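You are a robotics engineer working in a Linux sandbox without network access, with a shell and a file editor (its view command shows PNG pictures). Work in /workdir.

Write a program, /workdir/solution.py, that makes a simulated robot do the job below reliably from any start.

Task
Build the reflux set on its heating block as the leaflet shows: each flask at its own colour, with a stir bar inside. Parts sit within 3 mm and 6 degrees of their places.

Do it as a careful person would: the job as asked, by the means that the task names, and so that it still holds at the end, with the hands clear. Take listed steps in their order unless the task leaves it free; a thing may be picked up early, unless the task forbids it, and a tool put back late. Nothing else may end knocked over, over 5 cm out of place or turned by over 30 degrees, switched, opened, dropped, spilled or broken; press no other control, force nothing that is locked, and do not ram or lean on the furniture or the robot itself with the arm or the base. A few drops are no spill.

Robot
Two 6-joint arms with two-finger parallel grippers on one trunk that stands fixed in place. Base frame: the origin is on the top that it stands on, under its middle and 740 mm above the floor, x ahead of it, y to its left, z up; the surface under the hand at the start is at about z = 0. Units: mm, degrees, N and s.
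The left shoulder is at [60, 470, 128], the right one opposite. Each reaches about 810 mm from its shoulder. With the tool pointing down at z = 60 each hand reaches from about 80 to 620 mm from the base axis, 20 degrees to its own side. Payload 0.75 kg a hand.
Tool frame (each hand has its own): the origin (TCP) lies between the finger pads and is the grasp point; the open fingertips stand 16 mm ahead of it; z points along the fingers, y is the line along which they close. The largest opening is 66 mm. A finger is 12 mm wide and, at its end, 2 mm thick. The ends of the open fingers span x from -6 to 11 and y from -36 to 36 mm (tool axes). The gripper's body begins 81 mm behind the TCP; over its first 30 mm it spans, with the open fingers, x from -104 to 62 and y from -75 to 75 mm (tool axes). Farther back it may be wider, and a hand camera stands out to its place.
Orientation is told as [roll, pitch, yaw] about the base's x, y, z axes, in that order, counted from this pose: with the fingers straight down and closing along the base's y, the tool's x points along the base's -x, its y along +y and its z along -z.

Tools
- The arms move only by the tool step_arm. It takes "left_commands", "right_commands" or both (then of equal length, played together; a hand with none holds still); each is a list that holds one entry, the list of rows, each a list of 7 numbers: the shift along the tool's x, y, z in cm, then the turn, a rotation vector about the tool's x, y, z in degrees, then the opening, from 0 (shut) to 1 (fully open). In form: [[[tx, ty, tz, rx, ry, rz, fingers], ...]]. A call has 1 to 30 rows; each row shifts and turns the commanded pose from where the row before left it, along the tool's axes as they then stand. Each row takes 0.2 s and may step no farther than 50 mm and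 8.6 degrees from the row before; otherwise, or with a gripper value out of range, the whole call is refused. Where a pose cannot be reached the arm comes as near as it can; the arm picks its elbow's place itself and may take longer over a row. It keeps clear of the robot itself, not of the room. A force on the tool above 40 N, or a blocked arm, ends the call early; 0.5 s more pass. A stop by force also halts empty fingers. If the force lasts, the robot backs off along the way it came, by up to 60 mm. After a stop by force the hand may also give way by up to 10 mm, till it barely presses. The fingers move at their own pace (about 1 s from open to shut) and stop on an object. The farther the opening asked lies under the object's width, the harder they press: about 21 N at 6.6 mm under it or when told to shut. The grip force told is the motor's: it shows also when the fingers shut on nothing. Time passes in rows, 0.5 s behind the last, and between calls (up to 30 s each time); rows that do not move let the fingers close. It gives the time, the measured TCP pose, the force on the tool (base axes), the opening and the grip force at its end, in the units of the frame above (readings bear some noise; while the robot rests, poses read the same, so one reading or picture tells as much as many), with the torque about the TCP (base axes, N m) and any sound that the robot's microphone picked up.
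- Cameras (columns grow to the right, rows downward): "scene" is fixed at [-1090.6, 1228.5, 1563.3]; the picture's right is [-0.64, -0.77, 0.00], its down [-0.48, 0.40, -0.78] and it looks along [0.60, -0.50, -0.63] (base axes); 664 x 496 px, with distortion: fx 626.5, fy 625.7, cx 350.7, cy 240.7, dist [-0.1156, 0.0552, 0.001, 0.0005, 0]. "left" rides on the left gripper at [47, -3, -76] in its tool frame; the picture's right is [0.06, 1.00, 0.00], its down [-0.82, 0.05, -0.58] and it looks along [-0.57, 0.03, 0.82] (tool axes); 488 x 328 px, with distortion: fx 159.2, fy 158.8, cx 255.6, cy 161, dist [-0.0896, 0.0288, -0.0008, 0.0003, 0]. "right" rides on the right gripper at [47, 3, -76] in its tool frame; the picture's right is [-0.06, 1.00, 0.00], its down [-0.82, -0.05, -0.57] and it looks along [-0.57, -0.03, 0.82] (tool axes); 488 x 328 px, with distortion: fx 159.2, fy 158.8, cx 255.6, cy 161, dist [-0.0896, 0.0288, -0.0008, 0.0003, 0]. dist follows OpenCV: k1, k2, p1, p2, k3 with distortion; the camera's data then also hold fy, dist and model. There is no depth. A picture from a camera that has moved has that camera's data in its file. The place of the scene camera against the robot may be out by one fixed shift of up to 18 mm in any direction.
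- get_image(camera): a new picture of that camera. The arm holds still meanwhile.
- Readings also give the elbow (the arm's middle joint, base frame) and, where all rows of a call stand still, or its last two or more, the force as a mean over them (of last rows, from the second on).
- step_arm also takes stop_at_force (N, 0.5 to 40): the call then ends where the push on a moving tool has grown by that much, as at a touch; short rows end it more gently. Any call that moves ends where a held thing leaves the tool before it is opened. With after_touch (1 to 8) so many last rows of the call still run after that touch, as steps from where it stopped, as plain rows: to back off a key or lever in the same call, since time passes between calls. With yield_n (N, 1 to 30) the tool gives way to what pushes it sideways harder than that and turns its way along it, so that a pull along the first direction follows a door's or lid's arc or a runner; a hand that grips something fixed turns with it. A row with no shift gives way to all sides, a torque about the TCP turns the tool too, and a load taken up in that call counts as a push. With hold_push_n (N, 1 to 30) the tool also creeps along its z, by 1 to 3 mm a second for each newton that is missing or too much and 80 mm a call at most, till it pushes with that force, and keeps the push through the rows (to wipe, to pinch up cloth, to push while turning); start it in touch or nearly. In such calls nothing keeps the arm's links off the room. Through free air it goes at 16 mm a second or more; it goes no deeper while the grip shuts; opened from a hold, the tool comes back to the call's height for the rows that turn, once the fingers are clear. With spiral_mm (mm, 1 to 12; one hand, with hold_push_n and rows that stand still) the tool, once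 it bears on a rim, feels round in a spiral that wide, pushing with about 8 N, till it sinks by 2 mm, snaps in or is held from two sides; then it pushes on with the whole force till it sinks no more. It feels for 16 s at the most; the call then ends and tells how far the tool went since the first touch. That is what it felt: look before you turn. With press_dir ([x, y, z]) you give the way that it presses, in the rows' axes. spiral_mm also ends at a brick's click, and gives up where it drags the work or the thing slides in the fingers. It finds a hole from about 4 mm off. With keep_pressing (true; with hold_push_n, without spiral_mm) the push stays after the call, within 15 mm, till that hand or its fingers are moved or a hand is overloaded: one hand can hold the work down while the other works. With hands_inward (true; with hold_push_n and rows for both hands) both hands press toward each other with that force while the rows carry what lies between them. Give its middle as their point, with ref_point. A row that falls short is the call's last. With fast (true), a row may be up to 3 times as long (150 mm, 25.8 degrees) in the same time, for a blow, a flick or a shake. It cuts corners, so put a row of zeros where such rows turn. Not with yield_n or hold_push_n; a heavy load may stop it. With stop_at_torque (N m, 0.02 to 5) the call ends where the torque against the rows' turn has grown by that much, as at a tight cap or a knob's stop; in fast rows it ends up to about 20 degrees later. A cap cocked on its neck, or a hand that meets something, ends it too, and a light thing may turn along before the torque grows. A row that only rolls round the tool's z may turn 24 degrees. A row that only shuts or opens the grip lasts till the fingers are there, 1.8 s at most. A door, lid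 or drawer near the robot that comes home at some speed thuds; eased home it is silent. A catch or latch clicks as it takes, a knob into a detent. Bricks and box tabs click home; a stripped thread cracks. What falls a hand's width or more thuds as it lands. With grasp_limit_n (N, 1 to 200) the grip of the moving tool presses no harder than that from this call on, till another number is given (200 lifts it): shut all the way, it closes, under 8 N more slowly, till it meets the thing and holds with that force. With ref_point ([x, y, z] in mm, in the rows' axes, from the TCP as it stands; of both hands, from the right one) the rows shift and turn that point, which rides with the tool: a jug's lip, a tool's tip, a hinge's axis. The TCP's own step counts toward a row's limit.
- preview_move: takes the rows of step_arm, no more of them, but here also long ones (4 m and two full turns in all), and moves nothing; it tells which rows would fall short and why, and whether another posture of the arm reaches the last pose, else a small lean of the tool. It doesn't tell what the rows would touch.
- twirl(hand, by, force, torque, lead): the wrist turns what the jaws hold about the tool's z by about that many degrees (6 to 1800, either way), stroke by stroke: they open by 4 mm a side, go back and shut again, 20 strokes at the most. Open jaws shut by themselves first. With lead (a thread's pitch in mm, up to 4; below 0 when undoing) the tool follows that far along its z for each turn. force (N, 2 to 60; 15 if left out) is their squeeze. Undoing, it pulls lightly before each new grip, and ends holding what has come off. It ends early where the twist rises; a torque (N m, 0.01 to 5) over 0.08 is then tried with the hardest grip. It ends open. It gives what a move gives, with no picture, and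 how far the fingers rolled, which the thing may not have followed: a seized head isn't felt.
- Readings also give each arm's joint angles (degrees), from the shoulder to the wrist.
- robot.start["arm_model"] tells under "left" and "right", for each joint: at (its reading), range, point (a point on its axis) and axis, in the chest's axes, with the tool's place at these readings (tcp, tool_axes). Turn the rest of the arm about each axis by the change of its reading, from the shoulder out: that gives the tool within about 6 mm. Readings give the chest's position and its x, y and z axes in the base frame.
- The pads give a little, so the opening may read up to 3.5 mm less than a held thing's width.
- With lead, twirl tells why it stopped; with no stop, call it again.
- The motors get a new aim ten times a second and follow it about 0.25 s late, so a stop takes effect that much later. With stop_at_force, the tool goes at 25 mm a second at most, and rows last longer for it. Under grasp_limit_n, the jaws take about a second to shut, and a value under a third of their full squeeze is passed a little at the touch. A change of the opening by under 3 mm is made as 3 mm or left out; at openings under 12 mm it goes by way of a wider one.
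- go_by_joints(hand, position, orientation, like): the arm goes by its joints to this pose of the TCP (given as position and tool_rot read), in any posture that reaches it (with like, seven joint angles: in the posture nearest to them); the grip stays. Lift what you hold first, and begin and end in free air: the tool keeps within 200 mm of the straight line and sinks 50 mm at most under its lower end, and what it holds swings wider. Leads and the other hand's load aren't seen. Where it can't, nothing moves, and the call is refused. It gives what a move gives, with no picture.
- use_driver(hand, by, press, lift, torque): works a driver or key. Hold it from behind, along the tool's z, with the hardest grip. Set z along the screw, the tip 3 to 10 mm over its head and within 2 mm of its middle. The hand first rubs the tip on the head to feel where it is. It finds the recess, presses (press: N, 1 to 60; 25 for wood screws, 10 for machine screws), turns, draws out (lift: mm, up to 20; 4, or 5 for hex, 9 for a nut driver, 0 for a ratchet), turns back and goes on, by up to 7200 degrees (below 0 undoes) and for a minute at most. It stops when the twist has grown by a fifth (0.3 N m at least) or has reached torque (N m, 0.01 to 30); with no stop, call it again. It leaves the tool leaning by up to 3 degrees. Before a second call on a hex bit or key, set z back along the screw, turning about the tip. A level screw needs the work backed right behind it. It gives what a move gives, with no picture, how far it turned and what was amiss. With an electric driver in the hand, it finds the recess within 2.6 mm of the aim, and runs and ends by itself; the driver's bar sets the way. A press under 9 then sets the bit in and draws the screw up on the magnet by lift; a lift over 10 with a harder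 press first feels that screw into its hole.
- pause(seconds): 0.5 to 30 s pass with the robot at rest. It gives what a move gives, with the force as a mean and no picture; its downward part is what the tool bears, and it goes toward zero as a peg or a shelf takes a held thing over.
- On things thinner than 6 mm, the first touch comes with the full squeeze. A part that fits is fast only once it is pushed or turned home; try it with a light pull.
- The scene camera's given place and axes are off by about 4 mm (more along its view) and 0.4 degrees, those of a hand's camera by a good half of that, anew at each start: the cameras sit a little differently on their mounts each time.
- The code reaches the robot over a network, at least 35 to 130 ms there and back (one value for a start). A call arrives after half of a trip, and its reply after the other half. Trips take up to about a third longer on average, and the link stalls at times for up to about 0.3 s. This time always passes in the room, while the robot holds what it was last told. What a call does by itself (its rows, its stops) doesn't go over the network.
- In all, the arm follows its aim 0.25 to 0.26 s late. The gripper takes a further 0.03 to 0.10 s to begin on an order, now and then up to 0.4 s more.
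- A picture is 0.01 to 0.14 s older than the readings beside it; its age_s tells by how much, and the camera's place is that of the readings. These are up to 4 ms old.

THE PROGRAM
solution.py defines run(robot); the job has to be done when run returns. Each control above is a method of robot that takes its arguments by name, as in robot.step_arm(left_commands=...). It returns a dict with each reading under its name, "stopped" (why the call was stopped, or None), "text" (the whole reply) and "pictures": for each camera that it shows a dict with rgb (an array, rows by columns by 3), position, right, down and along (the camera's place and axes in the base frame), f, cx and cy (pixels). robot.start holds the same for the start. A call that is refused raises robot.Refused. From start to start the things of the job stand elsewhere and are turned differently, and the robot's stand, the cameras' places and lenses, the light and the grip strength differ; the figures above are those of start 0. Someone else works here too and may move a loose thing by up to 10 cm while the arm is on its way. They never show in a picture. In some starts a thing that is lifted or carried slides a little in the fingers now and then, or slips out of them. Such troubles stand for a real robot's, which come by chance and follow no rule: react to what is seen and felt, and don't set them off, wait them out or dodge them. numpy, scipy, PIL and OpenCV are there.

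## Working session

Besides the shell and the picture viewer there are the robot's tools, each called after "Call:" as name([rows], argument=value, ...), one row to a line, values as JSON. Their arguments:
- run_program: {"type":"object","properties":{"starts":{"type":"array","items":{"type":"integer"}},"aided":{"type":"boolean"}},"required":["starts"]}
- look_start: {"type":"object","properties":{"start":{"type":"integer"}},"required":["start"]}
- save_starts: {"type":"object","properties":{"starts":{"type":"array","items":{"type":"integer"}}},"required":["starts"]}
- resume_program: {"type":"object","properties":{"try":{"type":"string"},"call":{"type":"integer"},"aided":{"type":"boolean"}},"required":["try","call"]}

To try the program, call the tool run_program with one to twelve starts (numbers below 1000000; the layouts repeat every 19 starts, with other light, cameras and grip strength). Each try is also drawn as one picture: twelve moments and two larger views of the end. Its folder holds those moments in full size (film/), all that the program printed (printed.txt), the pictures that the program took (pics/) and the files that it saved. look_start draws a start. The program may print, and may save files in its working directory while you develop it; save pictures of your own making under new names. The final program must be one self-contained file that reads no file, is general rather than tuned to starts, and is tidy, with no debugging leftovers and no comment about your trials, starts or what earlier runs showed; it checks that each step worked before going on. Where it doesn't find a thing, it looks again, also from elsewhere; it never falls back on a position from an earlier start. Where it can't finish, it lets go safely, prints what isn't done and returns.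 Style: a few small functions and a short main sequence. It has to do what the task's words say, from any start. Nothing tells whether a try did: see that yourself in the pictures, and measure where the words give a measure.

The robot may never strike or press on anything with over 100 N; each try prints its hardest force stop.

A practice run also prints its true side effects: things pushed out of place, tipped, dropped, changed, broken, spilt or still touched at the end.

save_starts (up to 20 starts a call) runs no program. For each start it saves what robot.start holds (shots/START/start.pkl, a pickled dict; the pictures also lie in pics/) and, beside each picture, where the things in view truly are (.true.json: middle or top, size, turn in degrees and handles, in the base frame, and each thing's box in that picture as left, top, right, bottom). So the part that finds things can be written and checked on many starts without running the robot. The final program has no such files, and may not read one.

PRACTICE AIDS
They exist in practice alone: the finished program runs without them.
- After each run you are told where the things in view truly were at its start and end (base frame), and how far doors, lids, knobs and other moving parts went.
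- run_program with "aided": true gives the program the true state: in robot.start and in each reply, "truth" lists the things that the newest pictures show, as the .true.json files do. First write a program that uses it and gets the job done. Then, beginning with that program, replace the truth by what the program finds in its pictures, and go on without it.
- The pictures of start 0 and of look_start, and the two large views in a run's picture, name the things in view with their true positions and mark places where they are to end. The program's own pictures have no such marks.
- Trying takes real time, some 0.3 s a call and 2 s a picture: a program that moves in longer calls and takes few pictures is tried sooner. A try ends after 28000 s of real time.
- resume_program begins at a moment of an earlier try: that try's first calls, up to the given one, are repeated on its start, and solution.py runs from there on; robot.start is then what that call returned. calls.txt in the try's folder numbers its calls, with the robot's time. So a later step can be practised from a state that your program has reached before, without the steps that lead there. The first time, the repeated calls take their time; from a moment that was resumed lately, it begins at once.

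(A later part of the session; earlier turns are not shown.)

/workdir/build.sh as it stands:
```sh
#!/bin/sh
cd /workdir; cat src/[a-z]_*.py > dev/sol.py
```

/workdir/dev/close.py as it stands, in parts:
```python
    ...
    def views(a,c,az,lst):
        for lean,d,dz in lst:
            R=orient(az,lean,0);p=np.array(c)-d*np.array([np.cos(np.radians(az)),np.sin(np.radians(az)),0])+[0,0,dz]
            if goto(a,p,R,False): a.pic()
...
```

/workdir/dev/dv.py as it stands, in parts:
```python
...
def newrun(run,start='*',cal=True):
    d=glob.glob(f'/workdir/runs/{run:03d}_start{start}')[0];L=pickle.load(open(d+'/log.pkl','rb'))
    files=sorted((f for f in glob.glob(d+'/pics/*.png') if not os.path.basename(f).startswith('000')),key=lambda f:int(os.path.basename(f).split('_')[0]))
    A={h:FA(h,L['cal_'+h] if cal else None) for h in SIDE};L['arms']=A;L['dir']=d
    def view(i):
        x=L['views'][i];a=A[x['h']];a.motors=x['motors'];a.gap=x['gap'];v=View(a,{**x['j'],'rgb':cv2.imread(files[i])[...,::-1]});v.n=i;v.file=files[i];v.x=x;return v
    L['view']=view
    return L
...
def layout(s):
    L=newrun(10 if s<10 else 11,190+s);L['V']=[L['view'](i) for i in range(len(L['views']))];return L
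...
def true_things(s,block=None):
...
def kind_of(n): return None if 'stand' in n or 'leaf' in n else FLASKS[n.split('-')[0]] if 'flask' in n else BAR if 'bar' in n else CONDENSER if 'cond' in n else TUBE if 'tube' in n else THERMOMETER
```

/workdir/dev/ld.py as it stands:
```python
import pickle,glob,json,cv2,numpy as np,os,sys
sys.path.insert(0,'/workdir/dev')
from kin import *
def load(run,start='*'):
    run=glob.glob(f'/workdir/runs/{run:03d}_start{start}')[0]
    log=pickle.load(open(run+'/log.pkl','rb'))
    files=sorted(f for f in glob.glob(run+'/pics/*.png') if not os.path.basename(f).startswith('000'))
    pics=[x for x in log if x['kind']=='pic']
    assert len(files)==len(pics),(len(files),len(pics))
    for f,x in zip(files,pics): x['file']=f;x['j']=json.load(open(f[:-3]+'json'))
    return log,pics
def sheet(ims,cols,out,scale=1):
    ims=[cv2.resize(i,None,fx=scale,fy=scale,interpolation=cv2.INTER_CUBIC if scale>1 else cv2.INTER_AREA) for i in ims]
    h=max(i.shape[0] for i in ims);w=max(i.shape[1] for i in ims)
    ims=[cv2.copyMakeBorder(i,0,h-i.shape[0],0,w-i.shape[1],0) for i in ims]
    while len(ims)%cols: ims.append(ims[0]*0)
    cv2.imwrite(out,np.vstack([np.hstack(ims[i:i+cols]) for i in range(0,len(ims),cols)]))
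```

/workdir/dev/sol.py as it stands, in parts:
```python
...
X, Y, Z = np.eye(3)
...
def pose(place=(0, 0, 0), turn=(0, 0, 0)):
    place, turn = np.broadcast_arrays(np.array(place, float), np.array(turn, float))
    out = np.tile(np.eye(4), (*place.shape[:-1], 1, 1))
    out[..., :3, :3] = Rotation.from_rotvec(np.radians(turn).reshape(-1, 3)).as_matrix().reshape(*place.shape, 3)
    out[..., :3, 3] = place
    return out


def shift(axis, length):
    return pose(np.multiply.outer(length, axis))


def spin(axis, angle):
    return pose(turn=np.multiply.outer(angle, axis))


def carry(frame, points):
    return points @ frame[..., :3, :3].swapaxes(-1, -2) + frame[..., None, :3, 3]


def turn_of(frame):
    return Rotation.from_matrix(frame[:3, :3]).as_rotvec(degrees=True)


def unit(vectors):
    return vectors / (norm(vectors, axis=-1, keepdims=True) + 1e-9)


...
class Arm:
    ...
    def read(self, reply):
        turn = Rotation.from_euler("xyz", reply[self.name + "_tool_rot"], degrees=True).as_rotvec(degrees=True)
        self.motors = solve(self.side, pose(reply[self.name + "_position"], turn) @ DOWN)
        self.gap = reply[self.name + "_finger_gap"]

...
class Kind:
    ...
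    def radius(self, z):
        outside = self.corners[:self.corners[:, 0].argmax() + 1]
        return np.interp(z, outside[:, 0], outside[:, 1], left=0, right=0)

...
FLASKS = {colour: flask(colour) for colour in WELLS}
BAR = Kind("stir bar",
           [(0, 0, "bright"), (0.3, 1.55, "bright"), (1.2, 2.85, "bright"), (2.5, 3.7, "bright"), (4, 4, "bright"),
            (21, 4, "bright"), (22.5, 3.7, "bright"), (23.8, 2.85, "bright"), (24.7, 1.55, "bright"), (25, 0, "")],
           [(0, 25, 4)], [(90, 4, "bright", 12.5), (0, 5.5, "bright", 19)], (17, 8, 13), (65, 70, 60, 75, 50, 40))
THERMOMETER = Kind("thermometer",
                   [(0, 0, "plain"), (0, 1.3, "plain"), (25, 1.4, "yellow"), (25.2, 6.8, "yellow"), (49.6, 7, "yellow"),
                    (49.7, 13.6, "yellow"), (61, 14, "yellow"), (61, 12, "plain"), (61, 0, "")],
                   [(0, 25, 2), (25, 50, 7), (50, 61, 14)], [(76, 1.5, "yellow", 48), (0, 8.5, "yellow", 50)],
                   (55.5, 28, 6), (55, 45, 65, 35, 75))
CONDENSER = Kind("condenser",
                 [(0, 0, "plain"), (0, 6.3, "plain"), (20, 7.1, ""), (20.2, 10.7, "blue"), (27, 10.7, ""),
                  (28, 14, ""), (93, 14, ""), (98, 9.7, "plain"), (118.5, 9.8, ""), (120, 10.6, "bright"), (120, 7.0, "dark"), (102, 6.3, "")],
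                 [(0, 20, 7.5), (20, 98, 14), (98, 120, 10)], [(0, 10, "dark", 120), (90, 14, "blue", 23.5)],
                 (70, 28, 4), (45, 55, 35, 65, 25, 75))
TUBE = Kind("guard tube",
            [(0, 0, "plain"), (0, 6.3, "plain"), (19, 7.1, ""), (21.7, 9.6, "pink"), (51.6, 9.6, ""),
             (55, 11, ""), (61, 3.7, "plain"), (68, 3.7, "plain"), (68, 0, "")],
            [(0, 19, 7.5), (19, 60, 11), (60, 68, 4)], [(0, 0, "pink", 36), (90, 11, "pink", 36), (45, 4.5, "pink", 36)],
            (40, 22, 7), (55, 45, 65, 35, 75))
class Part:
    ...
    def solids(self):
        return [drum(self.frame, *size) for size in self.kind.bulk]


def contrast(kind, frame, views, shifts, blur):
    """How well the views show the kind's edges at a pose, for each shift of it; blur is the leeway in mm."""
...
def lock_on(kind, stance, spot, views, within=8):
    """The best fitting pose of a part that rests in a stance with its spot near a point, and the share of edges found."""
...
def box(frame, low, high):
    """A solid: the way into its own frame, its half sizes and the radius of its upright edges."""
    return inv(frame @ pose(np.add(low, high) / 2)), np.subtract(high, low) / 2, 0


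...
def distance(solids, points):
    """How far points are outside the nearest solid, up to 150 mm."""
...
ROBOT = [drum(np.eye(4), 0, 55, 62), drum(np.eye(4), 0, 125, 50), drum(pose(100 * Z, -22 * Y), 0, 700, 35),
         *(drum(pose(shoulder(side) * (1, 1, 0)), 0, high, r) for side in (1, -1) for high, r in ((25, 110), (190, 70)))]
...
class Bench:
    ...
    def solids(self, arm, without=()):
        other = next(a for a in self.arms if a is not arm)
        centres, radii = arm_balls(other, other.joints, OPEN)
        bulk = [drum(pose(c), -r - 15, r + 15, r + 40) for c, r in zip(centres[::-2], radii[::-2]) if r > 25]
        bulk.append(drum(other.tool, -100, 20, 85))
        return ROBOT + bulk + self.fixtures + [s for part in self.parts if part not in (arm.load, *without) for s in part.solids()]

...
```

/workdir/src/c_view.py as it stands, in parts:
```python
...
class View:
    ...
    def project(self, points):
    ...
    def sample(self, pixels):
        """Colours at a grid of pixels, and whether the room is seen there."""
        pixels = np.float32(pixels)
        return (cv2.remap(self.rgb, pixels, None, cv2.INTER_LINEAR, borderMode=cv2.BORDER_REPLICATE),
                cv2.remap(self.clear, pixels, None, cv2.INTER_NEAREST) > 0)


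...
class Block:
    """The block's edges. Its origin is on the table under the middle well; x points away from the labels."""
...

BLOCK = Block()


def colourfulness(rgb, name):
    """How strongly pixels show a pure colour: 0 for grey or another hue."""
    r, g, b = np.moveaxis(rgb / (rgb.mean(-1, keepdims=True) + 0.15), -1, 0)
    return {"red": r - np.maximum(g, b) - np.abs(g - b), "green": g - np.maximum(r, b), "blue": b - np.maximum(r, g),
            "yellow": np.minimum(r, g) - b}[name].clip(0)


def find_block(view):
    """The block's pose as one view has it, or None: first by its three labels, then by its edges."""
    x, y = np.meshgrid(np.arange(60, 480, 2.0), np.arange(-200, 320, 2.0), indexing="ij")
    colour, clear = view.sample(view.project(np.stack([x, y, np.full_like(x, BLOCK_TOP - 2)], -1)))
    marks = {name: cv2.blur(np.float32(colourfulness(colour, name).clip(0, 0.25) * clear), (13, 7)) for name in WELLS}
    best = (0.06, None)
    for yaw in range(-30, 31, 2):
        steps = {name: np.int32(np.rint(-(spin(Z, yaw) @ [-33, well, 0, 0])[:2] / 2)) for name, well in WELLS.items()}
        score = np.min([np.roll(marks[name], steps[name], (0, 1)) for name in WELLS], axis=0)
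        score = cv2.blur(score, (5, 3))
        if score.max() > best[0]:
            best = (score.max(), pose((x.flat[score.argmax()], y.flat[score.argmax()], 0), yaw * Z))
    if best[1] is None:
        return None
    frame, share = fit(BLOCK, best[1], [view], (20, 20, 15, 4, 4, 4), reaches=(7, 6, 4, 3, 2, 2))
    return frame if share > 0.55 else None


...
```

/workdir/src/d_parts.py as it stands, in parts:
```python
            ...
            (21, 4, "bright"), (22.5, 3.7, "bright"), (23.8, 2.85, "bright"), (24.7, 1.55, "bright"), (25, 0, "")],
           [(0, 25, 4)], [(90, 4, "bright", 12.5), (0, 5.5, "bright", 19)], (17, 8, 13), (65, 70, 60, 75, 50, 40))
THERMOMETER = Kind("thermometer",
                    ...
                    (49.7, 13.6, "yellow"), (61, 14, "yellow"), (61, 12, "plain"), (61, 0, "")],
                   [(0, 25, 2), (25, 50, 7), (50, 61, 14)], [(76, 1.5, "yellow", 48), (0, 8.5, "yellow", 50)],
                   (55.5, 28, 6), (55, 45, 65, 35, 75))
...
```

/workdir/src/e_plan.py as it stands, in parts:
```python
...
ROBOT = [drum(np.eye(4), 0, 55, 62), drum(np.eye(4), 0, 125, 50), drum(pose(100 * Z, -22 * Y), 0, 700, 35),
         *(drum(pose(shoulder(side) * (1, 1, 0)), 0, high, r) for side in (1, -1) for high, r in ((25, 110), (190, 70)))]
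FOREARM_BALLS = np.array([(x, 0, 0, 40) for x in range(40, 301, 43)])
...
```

View /workdir/v/a.png

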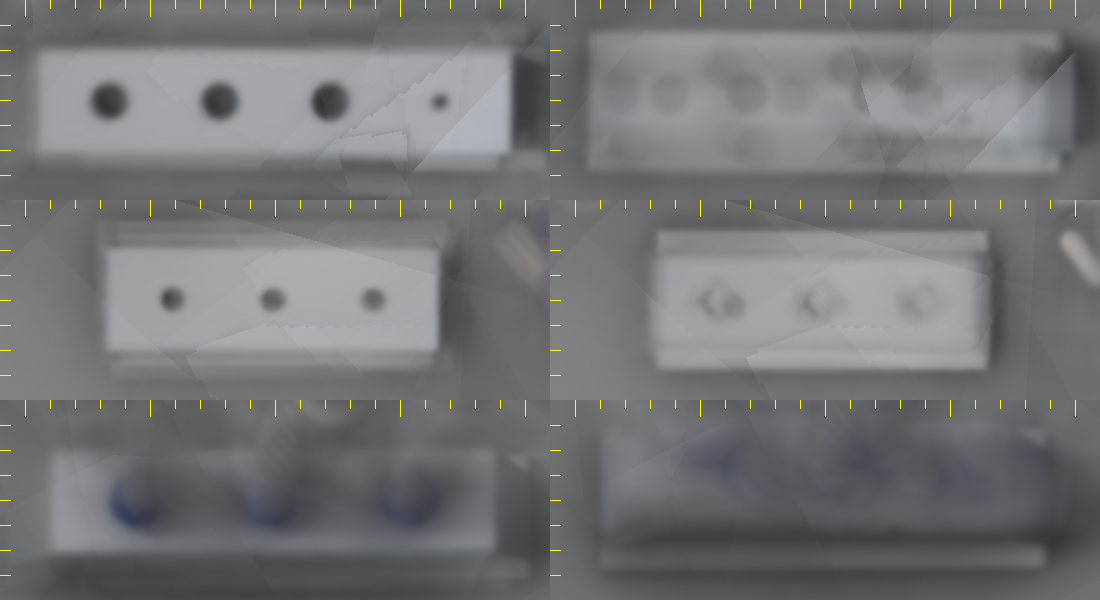

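```bash
cd /workdir
python3 - <<'E'
p='/workdir/src/c_view.py';s=open(p).read()
a=s.index('def colourfulness');b=s.index('def find_block')
s=s[:a]+'''def showing(rgb, look):
    """How strongly pixels show a look: a brightness, or a hue that is 0 for grey and for other hues."""
    level = rgb.mean(-1)
    if look in ("bright", "dark"):
        return np.log(level.clip(0.3, 2.2)) * (1 if look == "bright" else -1)
    r, g, b = np.moveaxis(rgb, -1, 0) / (level + 0.15)
    if look == "pink":
        return 2 * np.minimum(r + b - 2 * g, 2 * (r - g)).clip(0, 0.25) * (np.maximum(r, b) - g < 0.45)
    return {"red": r - np.maximum(g, b) - np.abs(g - b), "green": g - np.maximum(r, b), "blue": b - np.maximum(r, g),
            "yellow": np.minimum(r, g) - b}[look].clip(0, 0.5)


'''+s[b:]
s=s.replace('colourfulness(colour, name)','showing(colour, name)')
open(p,'w').write(s)
E
cat > src/f_find.py <<'E'


# ---------------------------------------------------------------- searching the table

CELL = 2.5
TABLE = (-90, -480), (640, 640)


def cells_of(low, high, z):
    x, y = np.meshgrid(np.arange(low[0], high[0], CELL), np.arange(low[1], high[1], CELL), indexing="ij")
    return np.stack([x, y, np.full_like(x, z)], -1)


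def mosaic(views, cells, look):
    """A map of how strongly the views show a look at a grid of points; near and steep views count most."""
    total, weight = np.zeros(cells.shape[:2]), np.full(cells.shape[:2], 1e-4)
    for view in views:
        eye = view.camera[:3, 3]
        near = np.ix_(np.abs(cells[:, 0, 0] - eye[0]) < 330, np.abs(cells[0, :, 1] - eye[1]) < 330)
        if cells[near].size:
            colour, clear = view.sample(view.project(cells[near]))
            away = norm(eye - cells[near], axis=-1)
            share = clear * (eye[2] - cells[near][..., 2]).clip(0) / away * (100 / (away + 150)) ** 2
            total[near] += share * showing(colour, look)
            weight[near] += share
    return np.float32(total / weight)


def find_plate(views, height, half, holes, yaws, solids):
    """The pose of a bright rectangle with dark holes (y, radius) that lies level at a height, clear of the solids."""
    cells = cells_of(*TABLE, height)
    level, free = mosaic(views, cells, "bright"), distance(solids, cells - Z) > 10
    reach = CELL * (int(max(half) / CELL) + 8)
    around, best = cells_of((-reach, -reach), (reach + 1, reach + 1), 0), (0.1, None)
    for yaw in yaws:
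        points = around @ spin(Z, yaw)[:3, :3]
        outside = (np.abs(points[..., :2]) - half).max(-1)
        dark = np.any([norm(points - y * Y, axis=-1) < r for y, r in holes], axis=0)
        bright, rim = (outside < 0) & ~dark, (outside > 0) & (outside < 10)
        scores = [cv2.filter2D(level, -1, bright / bright.sum() - other / other.sum()) for other in (rim, dark) if other.any()]
        score = np.min(scores, axis=0) * 0.5 + np.mean(scores, axis=0) * 0.5
        score = (score * free).ravel()
        if score.max() > best[0]:
            best = (score.max(), pose(cells.reshape(-1, 3)[score.argmax()] * (1, 1, 0), yaw * Z))
    return best


def stand(frame, length, height):
    return [box(frame, (-28, -length / 2, 0), (28, length / 2, 4)), box(frame, (-21, -length / 2, 0), (21, length / 2, height))]


def best_views(views, point, solids, count=6):
    """The nearest views that show a point freely."""
    def cost(view):
        eye = view.camera[:3, 3]
        clear = view.sample(view.project(point + 12 * np.array([[X, -X, Y, -Y, Z, -Z]])))[1].mean()
        hidden = distance(solids, point + unit(eye - point) * np.arange(15, 160, 6)[:, None]).min() < 0
        return norm(eye - point) + 600 * (1 - clear) + 600 * hidden
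    return [view for view in sorted(views, key=cost)[:count] if cost(view) < 600]


def search(kind, views, solids, area=TABLE, most=6):
    """Parts of a kind that the views show in an area, as (share of edges found, pose), the surest first."""
    found = []
    for stance in kind.stances:
        tilt, foot, look, z = stance
        cells = cells_of(*area, foot + z * np.cos(np.radians(tilt)))
        level = mosaic(views, cells, look)
        size = min(kind.radius(z), 14) / CELL if look != "dark" else 7 / CELL
        score = cv2.GaussianBlur(level, (0, 0), 0.5 * size) - cv2.GaussianBlur(level, (0, 0), 1.6 * size)
        score *= distance(solids, cells) > 2
        peaks = (score == maximum_filter(score, 9)) & (score > 0.015)
        order = np.argsort(-score[peaks])[:most]
        for spot, s in zip(cells[peaks][order], score[peaks][order]):
            near = best_views(views, spot, solids)
            if len(near) > 1:
                frame, share = lock_on(kind, stance, spot, near)
                found.append((share, frame, s, tilt, contrast(kind, frame, near, np.zeros((1, 3)), 1)[0]))
    return sorted(found, key=lambda pair: -pair[0])
E
./build.sh; cd dev; cat > t2.py <<'E'
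from dv import *
import sys
for s in map(int,sys.argv[1:]):
    L=layout(s);V=L['V'];B=L['block'];T=true_things(s,B);D=dict(T);t=time.time()
    S=ROBOT+[box(B,(-70,-165,0),(62,141,33)),box(B,(-39,-138,0),(39,109,62))];o=[]
    def err(F,G): g=inv(G)@F;return '%.1f %.1f %.1f'%(g[0,3],g[1,3],(turn_of(g)[2]+90)%180-90)
    q,F=find_plate(V,9,(9,210),[],range(-20,21),S+[box(np.eye(4),(-200,-700,0),(380,700,50))]);o.append('leaf %.2f '%q+err(F,D['reflux leaflet']@spin(Z,180)@shift(X,-96)));S.append(box(F@pose((-9,0,4),29*Y),(0,-215,-20),(150,215,300)))
    q,F=find_plate(V,34,(21,94),[(-66,7),(-22,7),(22,7)],range(0,360,3),S);o.append('guard %.2f '%q+err(F,D['guard tube stand']));S+=stand(F,188,34)
    q,F=find_plate(V,14,(20,66),[(-40,5),(0,5),(40,5)],range(0,180,3),S);o.append('bar %.2f '%q+err(F,D['stir bar stand']));S+=stand(F,132,14)
    print(s,' | '.join(o),'%.0fs'%(time.time()-t),flush=True)
E
(python3 t2.py 0 1 2 3 4 5 6 7 8 9 > /tmp/o1 &  python3 t2.py 10 11 12 13 14 15 16 17 18 > /tmp/o2; wait); cat /tmp/o1 /tmp/o2
```

```text
0 leaf 0.26 6.3 1.6 0.2 | guard 0.58 -2.0 -0.7 0.2 | bar 0.46 0.8 -1.6 -0.8 8s
1 leaf 0.23 7.0 0.1 -0.3 | guard 0.54 -1.0 -1.6 -0.3 | bar 0.45 -1.3 -1.7 -0.3 6s
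2 leaf 0.16 4.4 0.1 0.1 | guard 0.46 -0.7 -1.4 -0.9 | bar 0.41 0.1 -1.0 -0.9 5s
3 leaf 0.20 4.5 0.8 -0.3 | guard 0.56 0.2 -0.0 0.7 | bar 0.47 1.6 0.0 0.7 6s
4 leaf 0.16 4.0 1.3 -0.1 | guard 0.48 0.5 -0.8 0.9 | bar 0.42 0.1 -1.9 -0.1 5s
5 leaf 0.18 4.4 0.6 0.1 | guard 0.50 0.7 -1.2 0.1 | bar 0.46 0.4 -0.7 0.1 5s
6 leaf 0.26 6.1 -0.2 -0.4 | guard 0.61 -0.5 -2.0 0.6 | bar 0.42 -1.7 -0.6 1.6 6s
7 leaf 0.22 5.5 0.7 0.3 | guard 0.59 0.2 -0.4 0.3 | bar 0.40 -0.1 -1.0 0.3 6s
8 leaf 0.24 7.4 -0.2 -0.1 | guard 0.53 -0.9 -0.1 0.9 | bar 0.51 -0.2 -0.1 -0.1 6s
9 leaf 0.21 5.0 3.4 -0.3 | guard 0.61 0.6 -1.8 -0.3 | bar 0.55 0.7 -1.8 -0.3 5s
10 leaf 0.24 2.2 0.4 0.1 | guard 0.57 1.3 -1.1 0.1 | bar 0.52 -0.4 -1.9 0.1 8s
11 leaf 0.19 6.4 1.2 -0.2 | guard 0.50 0.0 -0.3 -0.2 | bar 0.44 0.6 -2.0 -0.2 6s
12 leaf 0.22 6.1 3.0 0.0 | guard 0.47 -0.1 -0.3 -1.0 | bar 0.45 0.4 -0.8 0.0 5s
13 leaf 0.17 6.2 0.3 0.7 | guard 0.42 -0.8 -0.2 -0.3 | bar 0.42 0.7 -2.1 -0.3 6s
14 leaf 0.19 5.4 0.4 -0.3 | guard 0.49 1.3 -0.3 -0.3 | bar 0.41 0.9 -1.4 -0.3 6s
15 leaf 0.21 6.5 -0.2 0.2 | guard 0.56 0.4 -1.5 -0.8 | bar 0.37 -1.1 -1.5 -0.8 6s
16 leaf 0.17 5.5 1.9 -0.2 | guard 0.50 -0.2 0.0 0.8 | bar 0.44 0.1 -1.5 -0.2 6s
17 leaf 0.25 7.5 0.3 -0.4 | guard 0.60 0.5 -0.4 0.6 | bar 0.46 1.4 0.7 2.6 6s
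18 leaf 0.19 6.0 4.2 -0.2 | guard 0.51 1.3 -1.8 -1.2 | bar 0.51 -0.0 -0.1 -0.2 5s
```

```bash
cd /workdir/dev; cat > t2.py <<'E'
from dv import *
import sys
for s in map(int,sys.argv[1:]):
    L=layout(s);V=L['V'];B=L['block'];T=true_things(s,B);D=dict(T);t=time.time()
    S=ROBOT+[box(B,(-70,-165,0),(62,141,33)),box(B,(-39,-138,0),(39,109,62))];o=[]
    F=D['reflux leaflet']@spin(Z,180)@pose((-96,0,-133));S.append(box(F@pose((0,0,4),29*Y),(0,-215,-20),(150,215,300)))
    for n,l,h in(('guard tube stand',188,34),('stir bar stand',132,14)): S+=stand(D[n]@shift(Z,-h/2),l,h)
    for k in [*FLASKS.values(),THERMOMETER,CONDENSER,TUBE,BAR]:
        R=search(k,V,S);tr=[F[:3,3] for n,F in T if kind_of(n) is k];good={};bad=[]
        for q,f,sc,tl,c in R:
            d=[norm(Part(k,f).middle-p) for p in tr];i=np.argmin(d)
            if d[i]<4 and i not in good: good[i]='%d/%d/%d'%(q*100,c*100,sc*100)
            elif d[i]>=4: bad.append('%d/%d/%d%s'%(q*100,c*100,sc*100,'*' if d[i]<25 else ''))
        o.append(k.name[:3]+' '+' '.join(good.get(i,'MISS') for i in range(len(tr)))+' ['+' '.join(bad[:1])+']')
    print(s,' | '.join(o),'%.0fs'%(time.time()-t),flush=True)
E
export OMP_NUM_THREADS=1 OPENBLAS_NUM_THREADS=1; (python3 t2.py 0 1 2 3 4 5 6 7 8 9 > /tmp/o1 &  python3 t2.py 10 11 12 13 14 15 16 17 18 > /tmp/o2; wait); cat /tmp/o1 /tmp/o2
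```

```text
10 red 79/65/18 [23/30/24*] | blu 78/56/28 [34/41/30*] | gre 81/59/24 [27/40/27*] | the MISS [22/12/5] | con MISS 62/45/66 69/48/68 [29/31/26] | gua 61/31/15 61/31/10 39/27/11 [30/25/4] | sti 95/86/26 93/86/29 MISS [] 38sTraceback (most recent call last):
  File "/workdir/dev/t2.py", line 9, in <module>
    R=search(k,V,S);tr=[F[:3,3] for n,F in T if kind_of(n) is k];good={};bad=[]
  File "/workdir/dev/sol.py", line 750, in search
    frame, share = lock_on(kind, stance, spot, near)
                   ~~~~~~~^^^^^^^^^^^^^^^^^^^^^^^^^^
  File "/workdir/dev/sol.py", line 538, in lock_on
    scores = contrast(kind, frame, views, shifts, 0.8 * step)
  File "/workdir/dev/sol.py", line 515, in contrast
    (inner, clear), (outer, also) = (view.sample(view.project(shifts[:, None] + points + way)) for way in (-across, across))
    ^^^^^^^^^^^^^^^^^^^^^^^^^^^^^
  File "/workdir/dev/sol.py", line 515, in <genexpr>
    (inner, clear), (outer, also) = (view.sample(view.project(shifts[:, None] + points + way)) for way in (-across, across))
                                     ~~~~~~~~~~~^^^^^^^^^^^^^^^^^^^^^^^^^^^^^^^^^^^^^^^^^^^^^^
  File "/workdir/dev/sol.py", line 230, in sample
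    return (cv2.remap(self.rgb, pixels, None, cv2.INTER_LINEAR, borderMode=cv2.BORDER_REPLICATE),
            ~~~~~~~~~^^^^^^^^^^^^^^^^^^^^^^^^^^^^^^^^^^^^^^^^^^^^^^^^^^^^^^^^^^^^^^^^^^^^^^^^^^^
cv2.error: OpenCV(4.12.0) /io/opencv/modules/imgproc/src/imgwarp.cpp:1703: error: (-215:Assertion failed) !_map1.empty() in function 'remap'

Traceback (most recent call last):
  File "/workdir/dev/t2.py", line 9, in <module>
    R=search(k,V,S);tr=[F[:3,3] for n,F in T if kind_of(n) is k];good={};bad=[]
  File "/workdir/dev/sol.py", line 750, in search
    frame, share = lock_on(kind, stance, spot, near)
                   ~~~~~~~^^^^^^^^^^^^^^^^^^^^^^^^^^
  File "/workdir/dev/sol.py", line 538, in lock_on
    scores = contrast(kind, frame, views, shifts, 0.8 * step)
  File "/workdir/dev/sol.py", line 515, in contrast
    (inner, clear), (outer, also) = (view.sample(view.project(shifts[:, None] + points + way)) for way in (-across, across))
    ^^^^^^^^^^^^^^^^^^^^^^^^^^^^^
  File "/workdir/dev/sol.py", line 515, in <genexpr>
    (inner, clear), (outer, also) = (view.sample(view.project(shifts[:, None] + points + way)) for way in (-across, across))
                                     ~~~~~~~~~~~^^^^^^^^^^^^^^^^^^^^^^^^^^^^^^^^^^^^^^^^^^^^^^
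  File "/workdir/dev/sol.py", line 230, in sample
    return (cv2.remap(self.rgb, pixels, None, cv2.INTER_LINEAR, borderMode=cv2.BORDER_REPLICATE),
            ~~~~~~~~~^^^^^^^^^^^^^^^^^^^^^^^^^^^^^^^^^^^^^^^^^^^^^^^^^^^^^^^^^^^^^^^^^^^^^^^^^^^
cv2.error: OpenCV(4.12.0) /io/opencv/modules/imgproc/src/imgwarp.cpp:1703: error: (-215:Assertion failed) !_map1.empty() in function 'remap'
```

```bash
cd /workdir; python3 - <<'E'
p='/workdir/src/c_view.py';s=open(p).read()
s=s.replace('''        pixels = np.float32(pixels)
        return (cv2''','''        pixels = np.float32(pixels)
        if not pixels.size:
            return np.ones((*pixels.shape[:2], 3)), np.zeros(pixels.shape[:2], bool)
        return (cv2''')
open(p,'w').write(s)
E
./build.sh; cd dev; export OMP_NUM_THREADS=1 OPENBLAS_NUM_THREADS=1; (python3 t2.py 0 1 2 3 4 5 6 7 8 9 > /tmp/o1 &  python3 t2.py 10 11 12 13 14 15 16 17 18 > /tmp/o2; wait); cat /tmp/o1 /tmp/o2
```

```text
0 red 81/62/19 [24/33/23*] | blu 80/65/19 [26/12/4] | gre 78/68/20 [24/35/23*] | the MISS [20/26/22] | con 68/50/51 MISS 65/49/64 [29/14/4] | gua 53/34/17 65/36/20 51/29/14 [35/23/22*] | sti 89/85/28 89/85/25 89/86/26 [71/59/24] 40s
1 red 73/62/20 [22/9/1] | blu 71/65/15 [28/11/6] | gre 79/61/20 [22/29/23*] | the MISS [17/30/22] | con 56/40/48 MISS 72/50/52 [33/28/1] | gua 55/28/11 47/30/14 46/26/12 [31/19/16*] | sti 90/84/25 92/83/24 85/85/22 [57/51/19] 45s
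2 red 76/63/17 [25/11/3] | blu 79/55/24 [31/15/9] | gre 80/61/24 [22/33/27*] | the 66/67/17 [19/28/21*] | con MISS MISS 67/42/49 [27/27/8] | gua 53/26/12 65/33/23 55/38/19 [38/27/25*] | sti MISS 97/85/24 95/84/22 [67/65/17] 37s
3 red 78/61/25 [24/17/1] | blu 81/70/19 [29/28/1] | gre 82/69/18 [26/35/22*] | the 56/62/19 MISS [18/32/21] | con 68/44/42 65/48/46 MISS [28/16/3] | gua 52/29/17 45/26/11 66/40/23 [43/30/25*] | sti MISS 90/86/27 88/86/24 [63/58/24] 40s
4 red 72/59/24 [22/35/28*] | blu 76/61/20 [25/40/24*] | gre 74/63/15 [24/29/21*] | the 67/64/24 MISS [31/22/1] | con MISS MISS 49/38/46 [26/11/1] | gua 43/29/9 52/35/23 42/27/13 [37/28/24*] | sti 78/79/25 87/82/21 78/80/21 [17/11/17] 35s
5 red 82/66/23 [22/11/2] | blu 82/67/15 [30/11/9] | gre 77/61/12 [23/26/16*] | the MISS [21/34/23] | con MISS MISS MISS [33/26/7] | gua 54/28/10 61/35/15 55/29/16 [32/32/8] | sti 88/83/21 94/85/23 94/82/23 [65/59/23] 32s
6 red 78/62/22 [24/31/27*] | blu 79/66/20 [30/25/2] | gre 79/66/19 [20/25/25*] | the 64/64/18 [19/30/21] | con 65/46/53 MISS 66/41/51 [35/19/3] | gua 60/29/13 54/28/12 49/29/10 [31/20/16*] | sti 92/85/26 MISS 82/82/26 [33/28/31] 31s
7 red 86/68/23 [27/22/1] | blu 79/61/15 [26/11/6] | gre 80/65/21 [19/32/25*] | the MISS [19/13/4] | con MISS MISS 66/46/61 [30/18/4] | gua 52/27/12 52/35/12 56/30/16 [28/22/18*] | sti MISS 88/83/19 86/83/23 [19/27/20] 30s
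8 red 71/60/20 [29/20/3] | blu 76/62/14 [29/10/7] | gre 72/59/23 [22/36/26*] | the MISS [23/31/23] | con MISS 70/45/52 68/41/55 [29/19/3] | gua MISS 58/31/18 64/34/19 [62/43/23*] | sti 88/83/25 88/83/21 92/82/21 [66/68/19] 32s
9 red 83/69/15 [26/37/22] | blu 84/63/24 [29/11/7] | gre 82/69/20 [24/31/24*] | the 65/67/19 [20/29/23] | con MISS MISS 75/51/51 [35/23/5] | gua 57/30/15 52/31/13 51/32/21 [33/30/4] | sti 90/86/31 94/86/27 83/86/27 [70/66/24] 32s
10 red 79/65/18 [23/30/24*] | blu 78/56/28 [34/41/30*] | gre 81/59/24 [27/40/27*] | the MISS [22/12/5] | con MISS 62/45/66 69/48/68 [29/31/26] | gua 61/31/15 61/31/10 39/27/11 [30/25/4] | sti 95/86/26 93/86/29 MISS [] 43s
11 red 71/53/26 [30/43/28*] | blu 78/64/16 [25/9/7] | gre 74/61/17 [23/33/21*] | the 58/63/20 [15/15/7] | con 71/49/48 69/47/48 MISS [26/17/3] | gua 65/39/24 62/49/22 57/28/13 [48/32/26*] | sti 93/85/23 95/85/22 96/84/25 [28/27/17] 46s
12 red 78/64/16 [24/29/23*] | blu 80/67/17 [23/13/3] | gre 78/60/21 [22/29/25*] | the 49/57/11 MISS [12/11/2] | con MISS 66/42/51 MISS [27/17/2] | gua 55/34/19 46/29/18 42/27/15 [35/24/21*] | sti 87/82/23 91/83/25 94/81/23 [23/27/16] 44s
13 red 81/59/18 [22/15/3] | blu 87/70/11 [28/29/14*] | gre 81/61/22 [19/30/26*] | the 68/71/24 [15/10/3] | con MISS MISS MISS [26/15/2] | gua 72/42/17 45/21/12 57/27/12 [37/33/8*] | sti 90/81/20 82/79/18 79/82/19 [34/48/15] 36s
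14 red 74/60/19 [24/35/24*] | blu 76/58/24 [28/36/25*] | gre 70/58/18 [23/29/24*] | the 61/64/21 [16/10/2] | con MISS MISS MISS [34/21/4] | gua 55/30/16 49/25/9 55/31/18 [33/20/18*] | sti 88/80/18 87/76/19 84/82/19 [56/53/17] 35s
15 red 75/62/19 [23/30/26*] | blu 72/61/19 [25/35/22*] | gre 80/63/22 [18/32/25*] | the 70/66/22 [13/9/6] | con MISS MISS 64/33/54 [28/16/4] | gua 57/37/19 48/35/14 57/28/14 [32/35/4] | sti MISS 82/84/20 94/83/21 [63/53/19] 34s
16 red 71/58/18 [21/16/2] | blu 70/58/14 [25/36/19*] | gre 78/61/22 [21/30/26*] | the MISS [22/31/23] | con MISS MISS MISS [32/35/22] | gua 58/41/22 53/32/15 52/33/20 [37/24/19*] | sti 86/83/23 80/84/24 MISS [33/32/20] 32s
17 red 82/67/21 [28/25/2] | blu 78/63/18 [30/16/6] | gre 79/68/17 [23/29/21*] | the 64/74/17 [16/11/3] | con MISS 67/48/52 65/45/58 [33/21/4] | gua 65/49/18 48/31/12 44/24/8 [32/29/17*] | sti 92/86/29 87/86/26 MISS [62/56/24] 33s
18 red 82/61/24 [24/36/26*] | blu 80/56/26 [29/35/27*] | gre 84/62/16 [22/26/23*] | the 57/59/16 [25/26/17*] | con 71/57/60 64/41/56 67/36/61 [27/16/4] | gua 64/33/20 52/28/11 57/34/19 [32/22/14*] | sti 92/84/22 91/85/24 92/84/24 [56/48/17] 30s
```

```bash
cd /workdir/dev; cat >> dv.py <<'E'
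def true_solids(s,B,cond=False):
    D=dict(true_things(s,B));S=ROBOT+[box(B,(-70,-165,0),(62,141,33)),box(B,(-39,-138,0),(39,109,62))]
    F=D['reflux leaflet']@spin(Z,180)@pose((-96,0,-133));S.append(box(F@pose((0,0,4),29*Y),(0,-215,-20),(150,215,300)))
    for n,l,h in(('guard tube stand',188,34),('stir bar stand',132,14),('condenser stand',177,30))[:2+cond]: S+=stand(D[n]@shift(Z,-h/2),l,h)
    return S
E
cat > t2.py <<'E'
from dv import *
o=[]
for s,h,look,size in((5,130,'dark',7),(10,4,'bright',4),(16,4,'bright',4),(6,24,'bright',4),(17,24,'bright',4),(9,4,'bright',4)):
    L=layout(s);V=L['V'];B=L['block'];S=true_solids(s,B);cells=cells_of(*TABLE,h);level=mosaic(V,cells,look);size/=CELL
    score = cv2.GaussianBlur(level, (0, 0), 0.5 * size) - cv2.GaussianBlur(level, (0, 0), 1.6 * size)
    score *= distance(S, cells) > 2
    im=cv2.cvtColor(np.uint8((level*150+128).clip(0,255)),cv2.COLOR_GRAY2BGR);im=cv2.resize(im,None,fx=1.2,fy=1.2)
    peaks = (score == maximum_filter(score, 9)) & (score > 0.015);order = np.argsort(-score[peaks])[:8]
    for k,(i,j) in enumerate(np.argwhere(peaks)[order]): cv2.circle(im,(int(j*1.2),int(i*1.2)),9,(0,0,255) if k<6 else (0,255,255))
    for n,F in true_things(s,B):
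        if kind_of(n) is (BAR if look=='bright' else CONDENSER): i,j=(F[:2,3]-TABLE[0])/CELL*1.2;cv2.circle(im,(int(j),int(i)),13,(0,255,0))
    o.append(im[::-1,::-1])
sheet(o,3,'/workdir/v/a.png')
E
python3 t2.py
```

```text
(no output)
```

View /workdir/v/a.png

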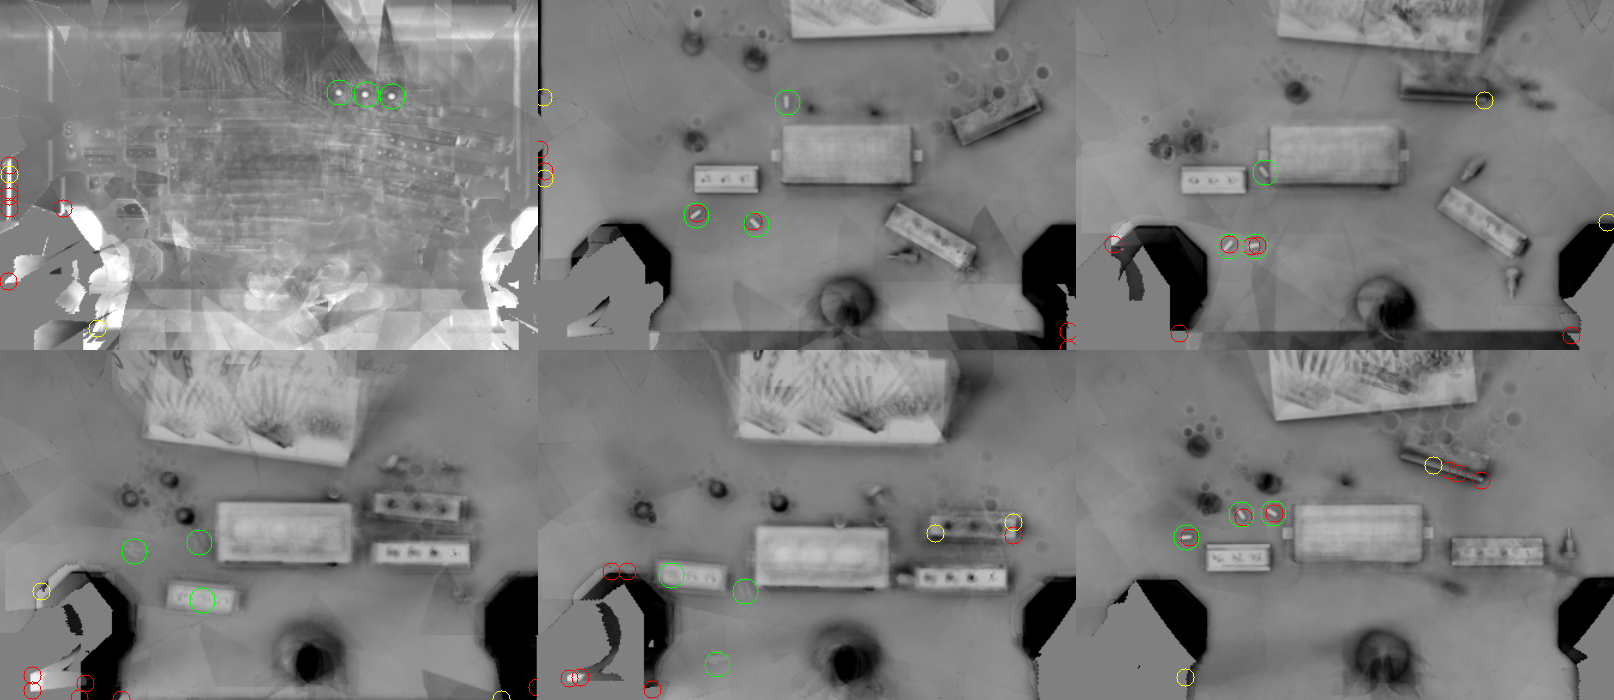

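```bash
cd /workdir/dev; rm -f ../v/*.png; cat > t2.py <<'E'
from dv import *
def rect(V,F,xs,ys,p=2):
    x,y=np.meshgrid(xs,ys,indexing='ij');P=carry(F,np.stack([x,y,0*x],-1).reshape(-1,3)).reshape(*x.shape,3);S=0;W=1e-9
    for v in V:
        c,k=v.sample(v.project(P));d=v.camera[:3,3]-P;r=norm(d,axis=-1);w=k*(d@F[:3,2]/r).clip(0)**p/r**4*1e9;S=S+c.clip(0,2.2)*w[...,None];W=W+w
    im=np.uint8((S/W[...,None]*125).clip(0,255))[...,::-1].copy()
    for k in range(-200,201,10):
        j=int((k-ys[0])/(ys[1]-ys[0]));cv2.line(im,(j,0),(j,6+8*(k%50==0)+8*(k==0)),(0,255,255))
        j=int((k-xs[0])/(xs[1]-xs[0]));cv2.line(im,(0,j),(6+8*(k%50==0)+8*(k==0),j),(0,255,255))
    return im
L=newrun(9,12);B=L['block'];V=[L['view'](i) for i in range(19)];L2=layout(16)
def plane(o,x,y): F=np.eye(4);F[:3,0]=x;F[:3,1]=y;F[:3,2]=np.cross(x,y);F[:3,3]=o;return F
V=L2['V'];B=L2['block']
o=[rect(V,B@shift(Z,2),np.arange(-90,90,.5),np.arange(-185,160,.5),6),rect(V,B@plane((-60,0,0),-Z,-Y),np.arange(-70,10,.5),np.arange(-160,185,.5),1),
 rect(V,B@plane((0,123,0),-Z,-X),np.arange(-70,10,.5),np.arange(-90,90,.5),1)]
o[1]=np.vstack([o[1],cv2.copyMakeBorder(np.hstack([o[2],rect(V,B@plane((0,-147,0),-Z,X),np.arange(-70,10,.5),np.arange(-80,85,.5),1)]),0,0,0,0,0)])
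o=o[:2]+[rect(V,pose((60,470,22)),np.arange(-140,140,.8),np.arange(-150,150,.8),2),rect(V,pose((0,0,50)),np.arange(-140,140,.8),np.arange(-150,150,.8),4)]
sheet(o,2,'/workdir/v/a.png')
E
python3 t2.py
```

```text
(no output)
```

View /workdir/v/a.png

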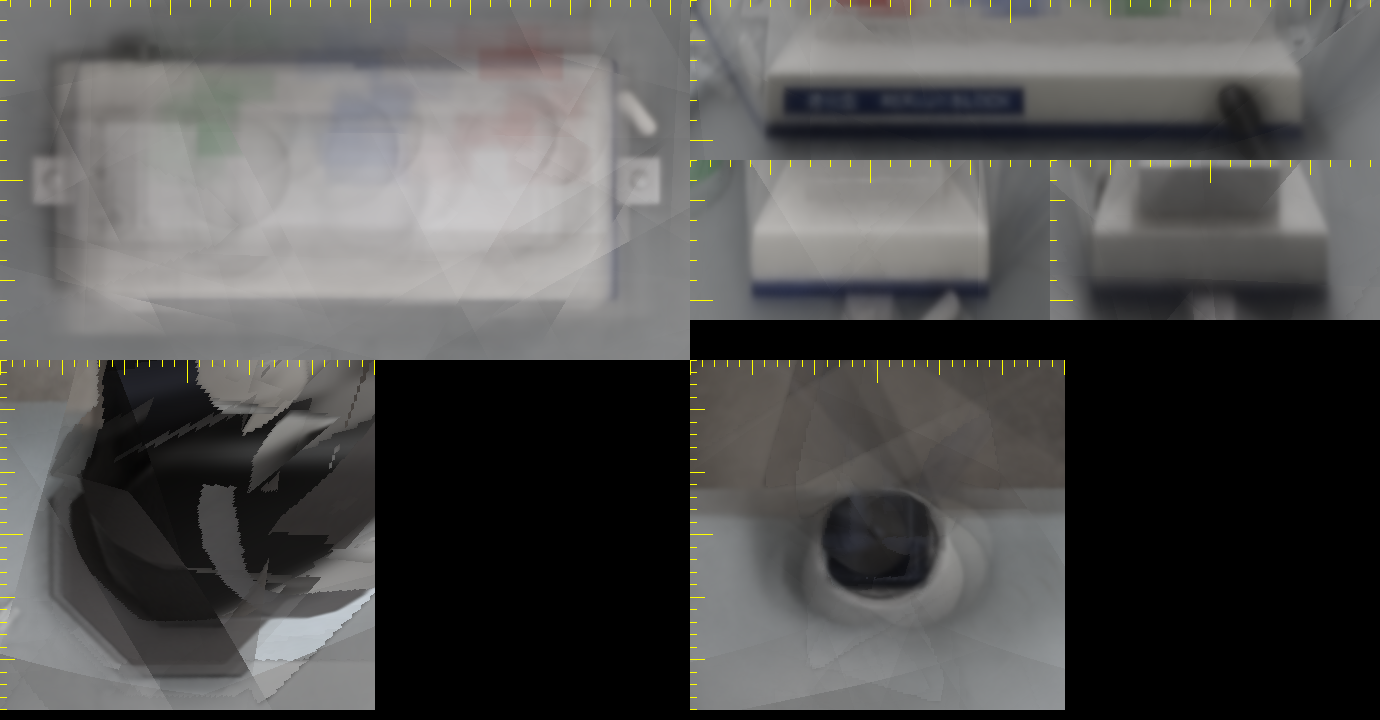

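```bash
cd /workdir
python3 - <<'E'
p='/workdir/src/f_find.py';s=open(p).read()
s=s.replace('TABLE = (-90, -480), (640, 640)','TABLE = (-75, -490), (630, 605)')
s=s.replace('np.full(cells.shape[:2], 1e-4)','np.full(cells.shape[:2], 0.03)')
a=s.index('def search')
s=s[:a]+'''def spots(views, cells, look, size, solids):
    """(strength, point) for patches of about a size that show a look more than most of their surroundings."""
    level = cv2.GaussianBlur(mosaic(views, cells, look), (0, 0), size / 5 / CELL)
    ring = carry(spin(Z, np.arange(0, 360, 30)), (size * 0.7 + 10) / CELL * X[None])[:, 0, :2]
    score = level - np.sort([np.roll(level, np.int32(np.rint(step)), (0, 1)) for step in ring], axis=0)[-4]
    peaks = (score == maximum_filter(score, 9)) & (score > 0.02) & (distance(solids, cells) > 2)
    return list(zip(score[peaks], cells[peaks]))


def search(kind, count, views, solids, sockets, area=TABLE):
    """Up to count parts of a kind that the views show in an area."""
    leads, found = [], []
    for stance in kind.stances:
        tilt, foot, look, z = stance
        cells = cells_of(*area, foot + z * np.cos(np.radians(tilt)))
        if look == "socket":
            seen = [(0, socket + z * Z) for socket in sockets]
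        else:
            seen = sorted(spots(views, cells, look, kind.width if look != "dark" else 10, solids), key=lambda pair: -pair[0])
        leads += [(rank, stance, spot) for rank, (_, spot) in enumerate(seen[:count + 2])]
    for _, stance, spot in sorted(leads, key=lambda lead: lead[0]):
        near = best_views(views, spot, solids)
        if len(near) > 1:
            frame, share = lock_on(kind, stance, spot, near)
            found.append((share, frame, _ / 100, stance[0], contrast(kind, frame, near, np.zeros((1, 3)), 1)[0]))
    return sorted(found, key=lambda pair: -pair[0])
'''
open(p,'w').write(s)
p='/workdir/src/d_parts.py';s=open(p).read()
s=s.replace('(0, 5.5, "bright", 19)','(0, 5.5, "socket", 19)')
s=s.replace('(76, 1.5, "yellow", 48)','(76, 1.5, "yellow", 46)')
s=s.replace('contrast(kind, frame, views, shifts, 0.8 * step)','contrast(kind, frame, views[:4], shifts, 0.8 * step)')
open(p,'w').write(s)
p='/workdir/src/e_plan.py';s=open(p).read()
s=s.replace('((25, 110), (190, 70))','((20, 120), (190, 75))')
open(p,'w').write(s)
p='/workdir/src/c_view.py';s=open(p).read()
s=s.replace('''BLOCK = Block()
''','''BLOCK = Block()
BLOCK_BULK = [((-60, -147, 0), (60, 123, 33)), ((-38, -138, 0), (38, 109, 62)), ((-12, -169, 0), (12, 145, 6)),
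              ((-76, -128, 0), (-60, -102, 30))]
''')
open(p,'w').write(s)
p='/workdir/dev/dv.py';s=open(p).read()
s=s.replace("S=ROBOT+[box(B,(-70,-165,0),(62,141,33)),box(B,(-39,-138,0),(39,109,62))]","S=ROBOT+[box(B,*c) for c in BLOCK_BULK]")
open(p,'w').write(s)
E
./build.sh; cd dev; cat > t2.py <<'E'
from dv import *
import sys
for s in map(int,sys.argv[1:]):
    L=layout(s);V=L['V'];B=L['block'];T=true_things(s,B);D=dict(T);t=time.time();o=[]
    for k,cnt in [(THERMOMETER,1),(CONDENSER,3),(TUBE,3),(BAR,3)]:
        S=true_solids(s,B,k is not CONDENSER);so=carry(D['stir bar stand'],np.array([(0,y,-1.5) for y in(-40,0,40)]))
        R=search(k,cnt,V,S,so);tr=[F[:3,3] for n,F in T if kind_of(n) is k];good={};bad=[]
        for q,f,sc,tl,c in R:
            d=[norm(Part(k,f).middle-p) for p in tr];i=np.argmin(d)
            if d[i]<4 and i not in good: good[i]='%d/%d/%d'%(q*100,c*100,sc*100)
            elif d[i]>=4: bad.append('%d/%d/%d%s'%(q*100,c*100,tl,'*' if d[i]<25 else ''))
        o.append(k.name[:3]+' '+' '.join(good.get(i,'MISS') for i in range(len(tr)))+' ['+' '.join(bad[:1])+']')
    print(s,' | '.join(o),'%.0fs'%(time.time()-t),flush=True)
E
cat > ../par.sh <<'E'
#!/bin/sh
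export OMP_NUM_THREADS=1 OPENBLAS_NUM_THREADS=1; cd /workdir/dev
python3 $1 0 1 2 3 4 5 6 7 8 9 > /tmp/o1 2>&1 &
python3 $1 10 11 12 13 14 15 16 17 18 > /tmp/o2 2>&1; wait; cat /tmp/o1 /tmp/o2
E
chmod +x ../par.sh; ../par.sh t2.py
```

```text
0 the 62/62/0 [9/6/0] | con 68/50/2 64/46/4 60/43/0 [30/22/90] | gua 53/34/1 65/36/0 48/29/2 [34/23/45*] | sti 89/85/0 88/85/1 89/86/2 [39/30/90] 15s
1 the 58/60/0 [16/11/0] | con 56/40/1 60/46/3 72/50/0 [33/19/90] | gua 56/28/2 48/30/0 49/26/1 [31/19/45*] | sti 90/84/0 95/83/1 85/86/2 [47/50/90] 16s
2 the 66/67/0 [29/19/76] | con 60/37/3 67/41/1 67/42/0 [27/27/90] | gua 53/26/2 65/33/0 56/38/1 [33/28/45*] | sti MISS 95/85/0 96/84/1 [59/60/90] 19s
3 the 57/61/0 MISS [19/19/76] | con 68/44/1 65/48/0 58/35/2 [30/41/90] | gua 52/29/1 44/26/2 66/40/0 [44/30/45*] | sti 79/80/2 91/86/0 92/86/1 [42/51/90] 19s
4 the 66/64/0 MISS [29/24/76] | con 56/34/2 61/40/1 49/38/0 [27/16/90] | gua 43/29/2 52/35/0 42/27/1 [37/28/45*] | sti 77/80/0 86/82/1 77/80/2 [33/39/90] 18s
5 the 65/67/0 [27/20/76] | con 60/44/2 70/46/0 70/44/1 [31/23/90] | gua 54/28/2 61/35/1 55/29/0 [27/31/0] | sti 88/83/2 94/85/0 94/82/1 [40/38/90] 20s
6 the 64/64/0 [11/11/0] | con 65/46/0 73/47/2 66/41/1 [31/19/90] | gua 60/29/0 54/28/1 48/29/2 [31/20/45*] | sti 93/85/1 MISS 80/82/0 [47/18/90] 16s
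7 the 66/57/0 [24/23/76] | con MISS 73/45/2 66/46/0 [24/16/90] | gua 52/27/2 52/35/1 56/30/0 [30/19/45*] | sti MISS 88/83/1 85/83/0 [49/24/90] 17s
8 the 68/64/0 [15/10/0] | con 61/45/3 70/45/2 68/41/0 [32/22/90] | gua MISS 60/31/1 64/34/0 [62/43/90*] | sti 88/83/0 87/84/2 94/83/1 [43/66/90] 16s
9 the 64/67/0 [11/11/0] | con 66/48/4 74/50/2 75/51/1 [33/23/90] | gua 57/30/1 51/31/2 51/32/0 [31/30/0] | sti 90/86/0 89/83/1 83/86/2 [41/52/90] 15s
10 the 61/63/0 [23/19/76] | con 68/46/3 63/46/1 69/48/0 [28/22/90] | gua 61/31/0 61/31/2 39/27/1 [31/31/45] | sti 94/86/1 93/86/0 76/76/2 [38/44/90] 16s
11 the 62/64/0 [28/21/76] | con 73/49/1 67/47/0 70/39/2 [29/15/90] | gua 65/39/0 60/48/0 57/28/1 [48/32/45*] | sti 92/85/2 95/85/1 95/84/0 [32/48/90] 19s
12 the 49/59/0 MISS [12/11/0] | con 62/49/3 66/42/0 65/46/2 [28/14/90] | gua 55/34/0 46/29/1 42/27/2 [37/23/45*] | sti 86/83/2 91/83/1 94/81/0 [15/7/0] 19s
13 the 66/71/0 [9/10/0] | con MISS 68/44/2 63/32/0 [26/15/90] | gua 72/42/0 44/21/0 57/27/1 [39/33/45*] | sti 90/81/0 83/79/3 78/82/1 [47/60/90] 18s
14 the 60/64/0 [12/9/0] | con 66/46/1 MISS MISS [30/20/90] | gua 54/30/1 49/25/2 55/31/0 [27/25/0] | sti 87/80/2 86/76/1 85/82/0 [27/24/90] 16s
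15 the 66/64/0 [11/9/0] | con 65/39/4 65/41/2 64/33/1 [28/20/90] | gua 57/37/0 MISS 57/28/1 [41/34/90*] | sti MISS 82/84/0 94/83/1 [37/34/90] 19s
16 the 54/57/0 [26/20/76] | con 53/32/1 56/36/3 MISS [29/25/90] | gua 58/41/0 53/32/1 52/32/0 [32/24/45*] | sti 84/83/1 79/84/0 84/71/2 [52/64/90] 18s
17 the 64/74/0 [14/10/0] | con 68/42/4 63/45/0 65/45/1 [31/13/90] | gua 65/49/0 48/31/1 43/24/2 [33/29/0*] | sti 89/86/0 87/86/1 MISS [46/53/90] 16s
18 the 57/59/0 [17/9/0] | con 71/57/1 65/41/2 67/36/0 [25/17/90] | gua 62/33/0 52/28/2 57/34/1 [30/19/45*] | sti 92/84/2 91/85/1 95/85/0 [42/27/90] 14s
```

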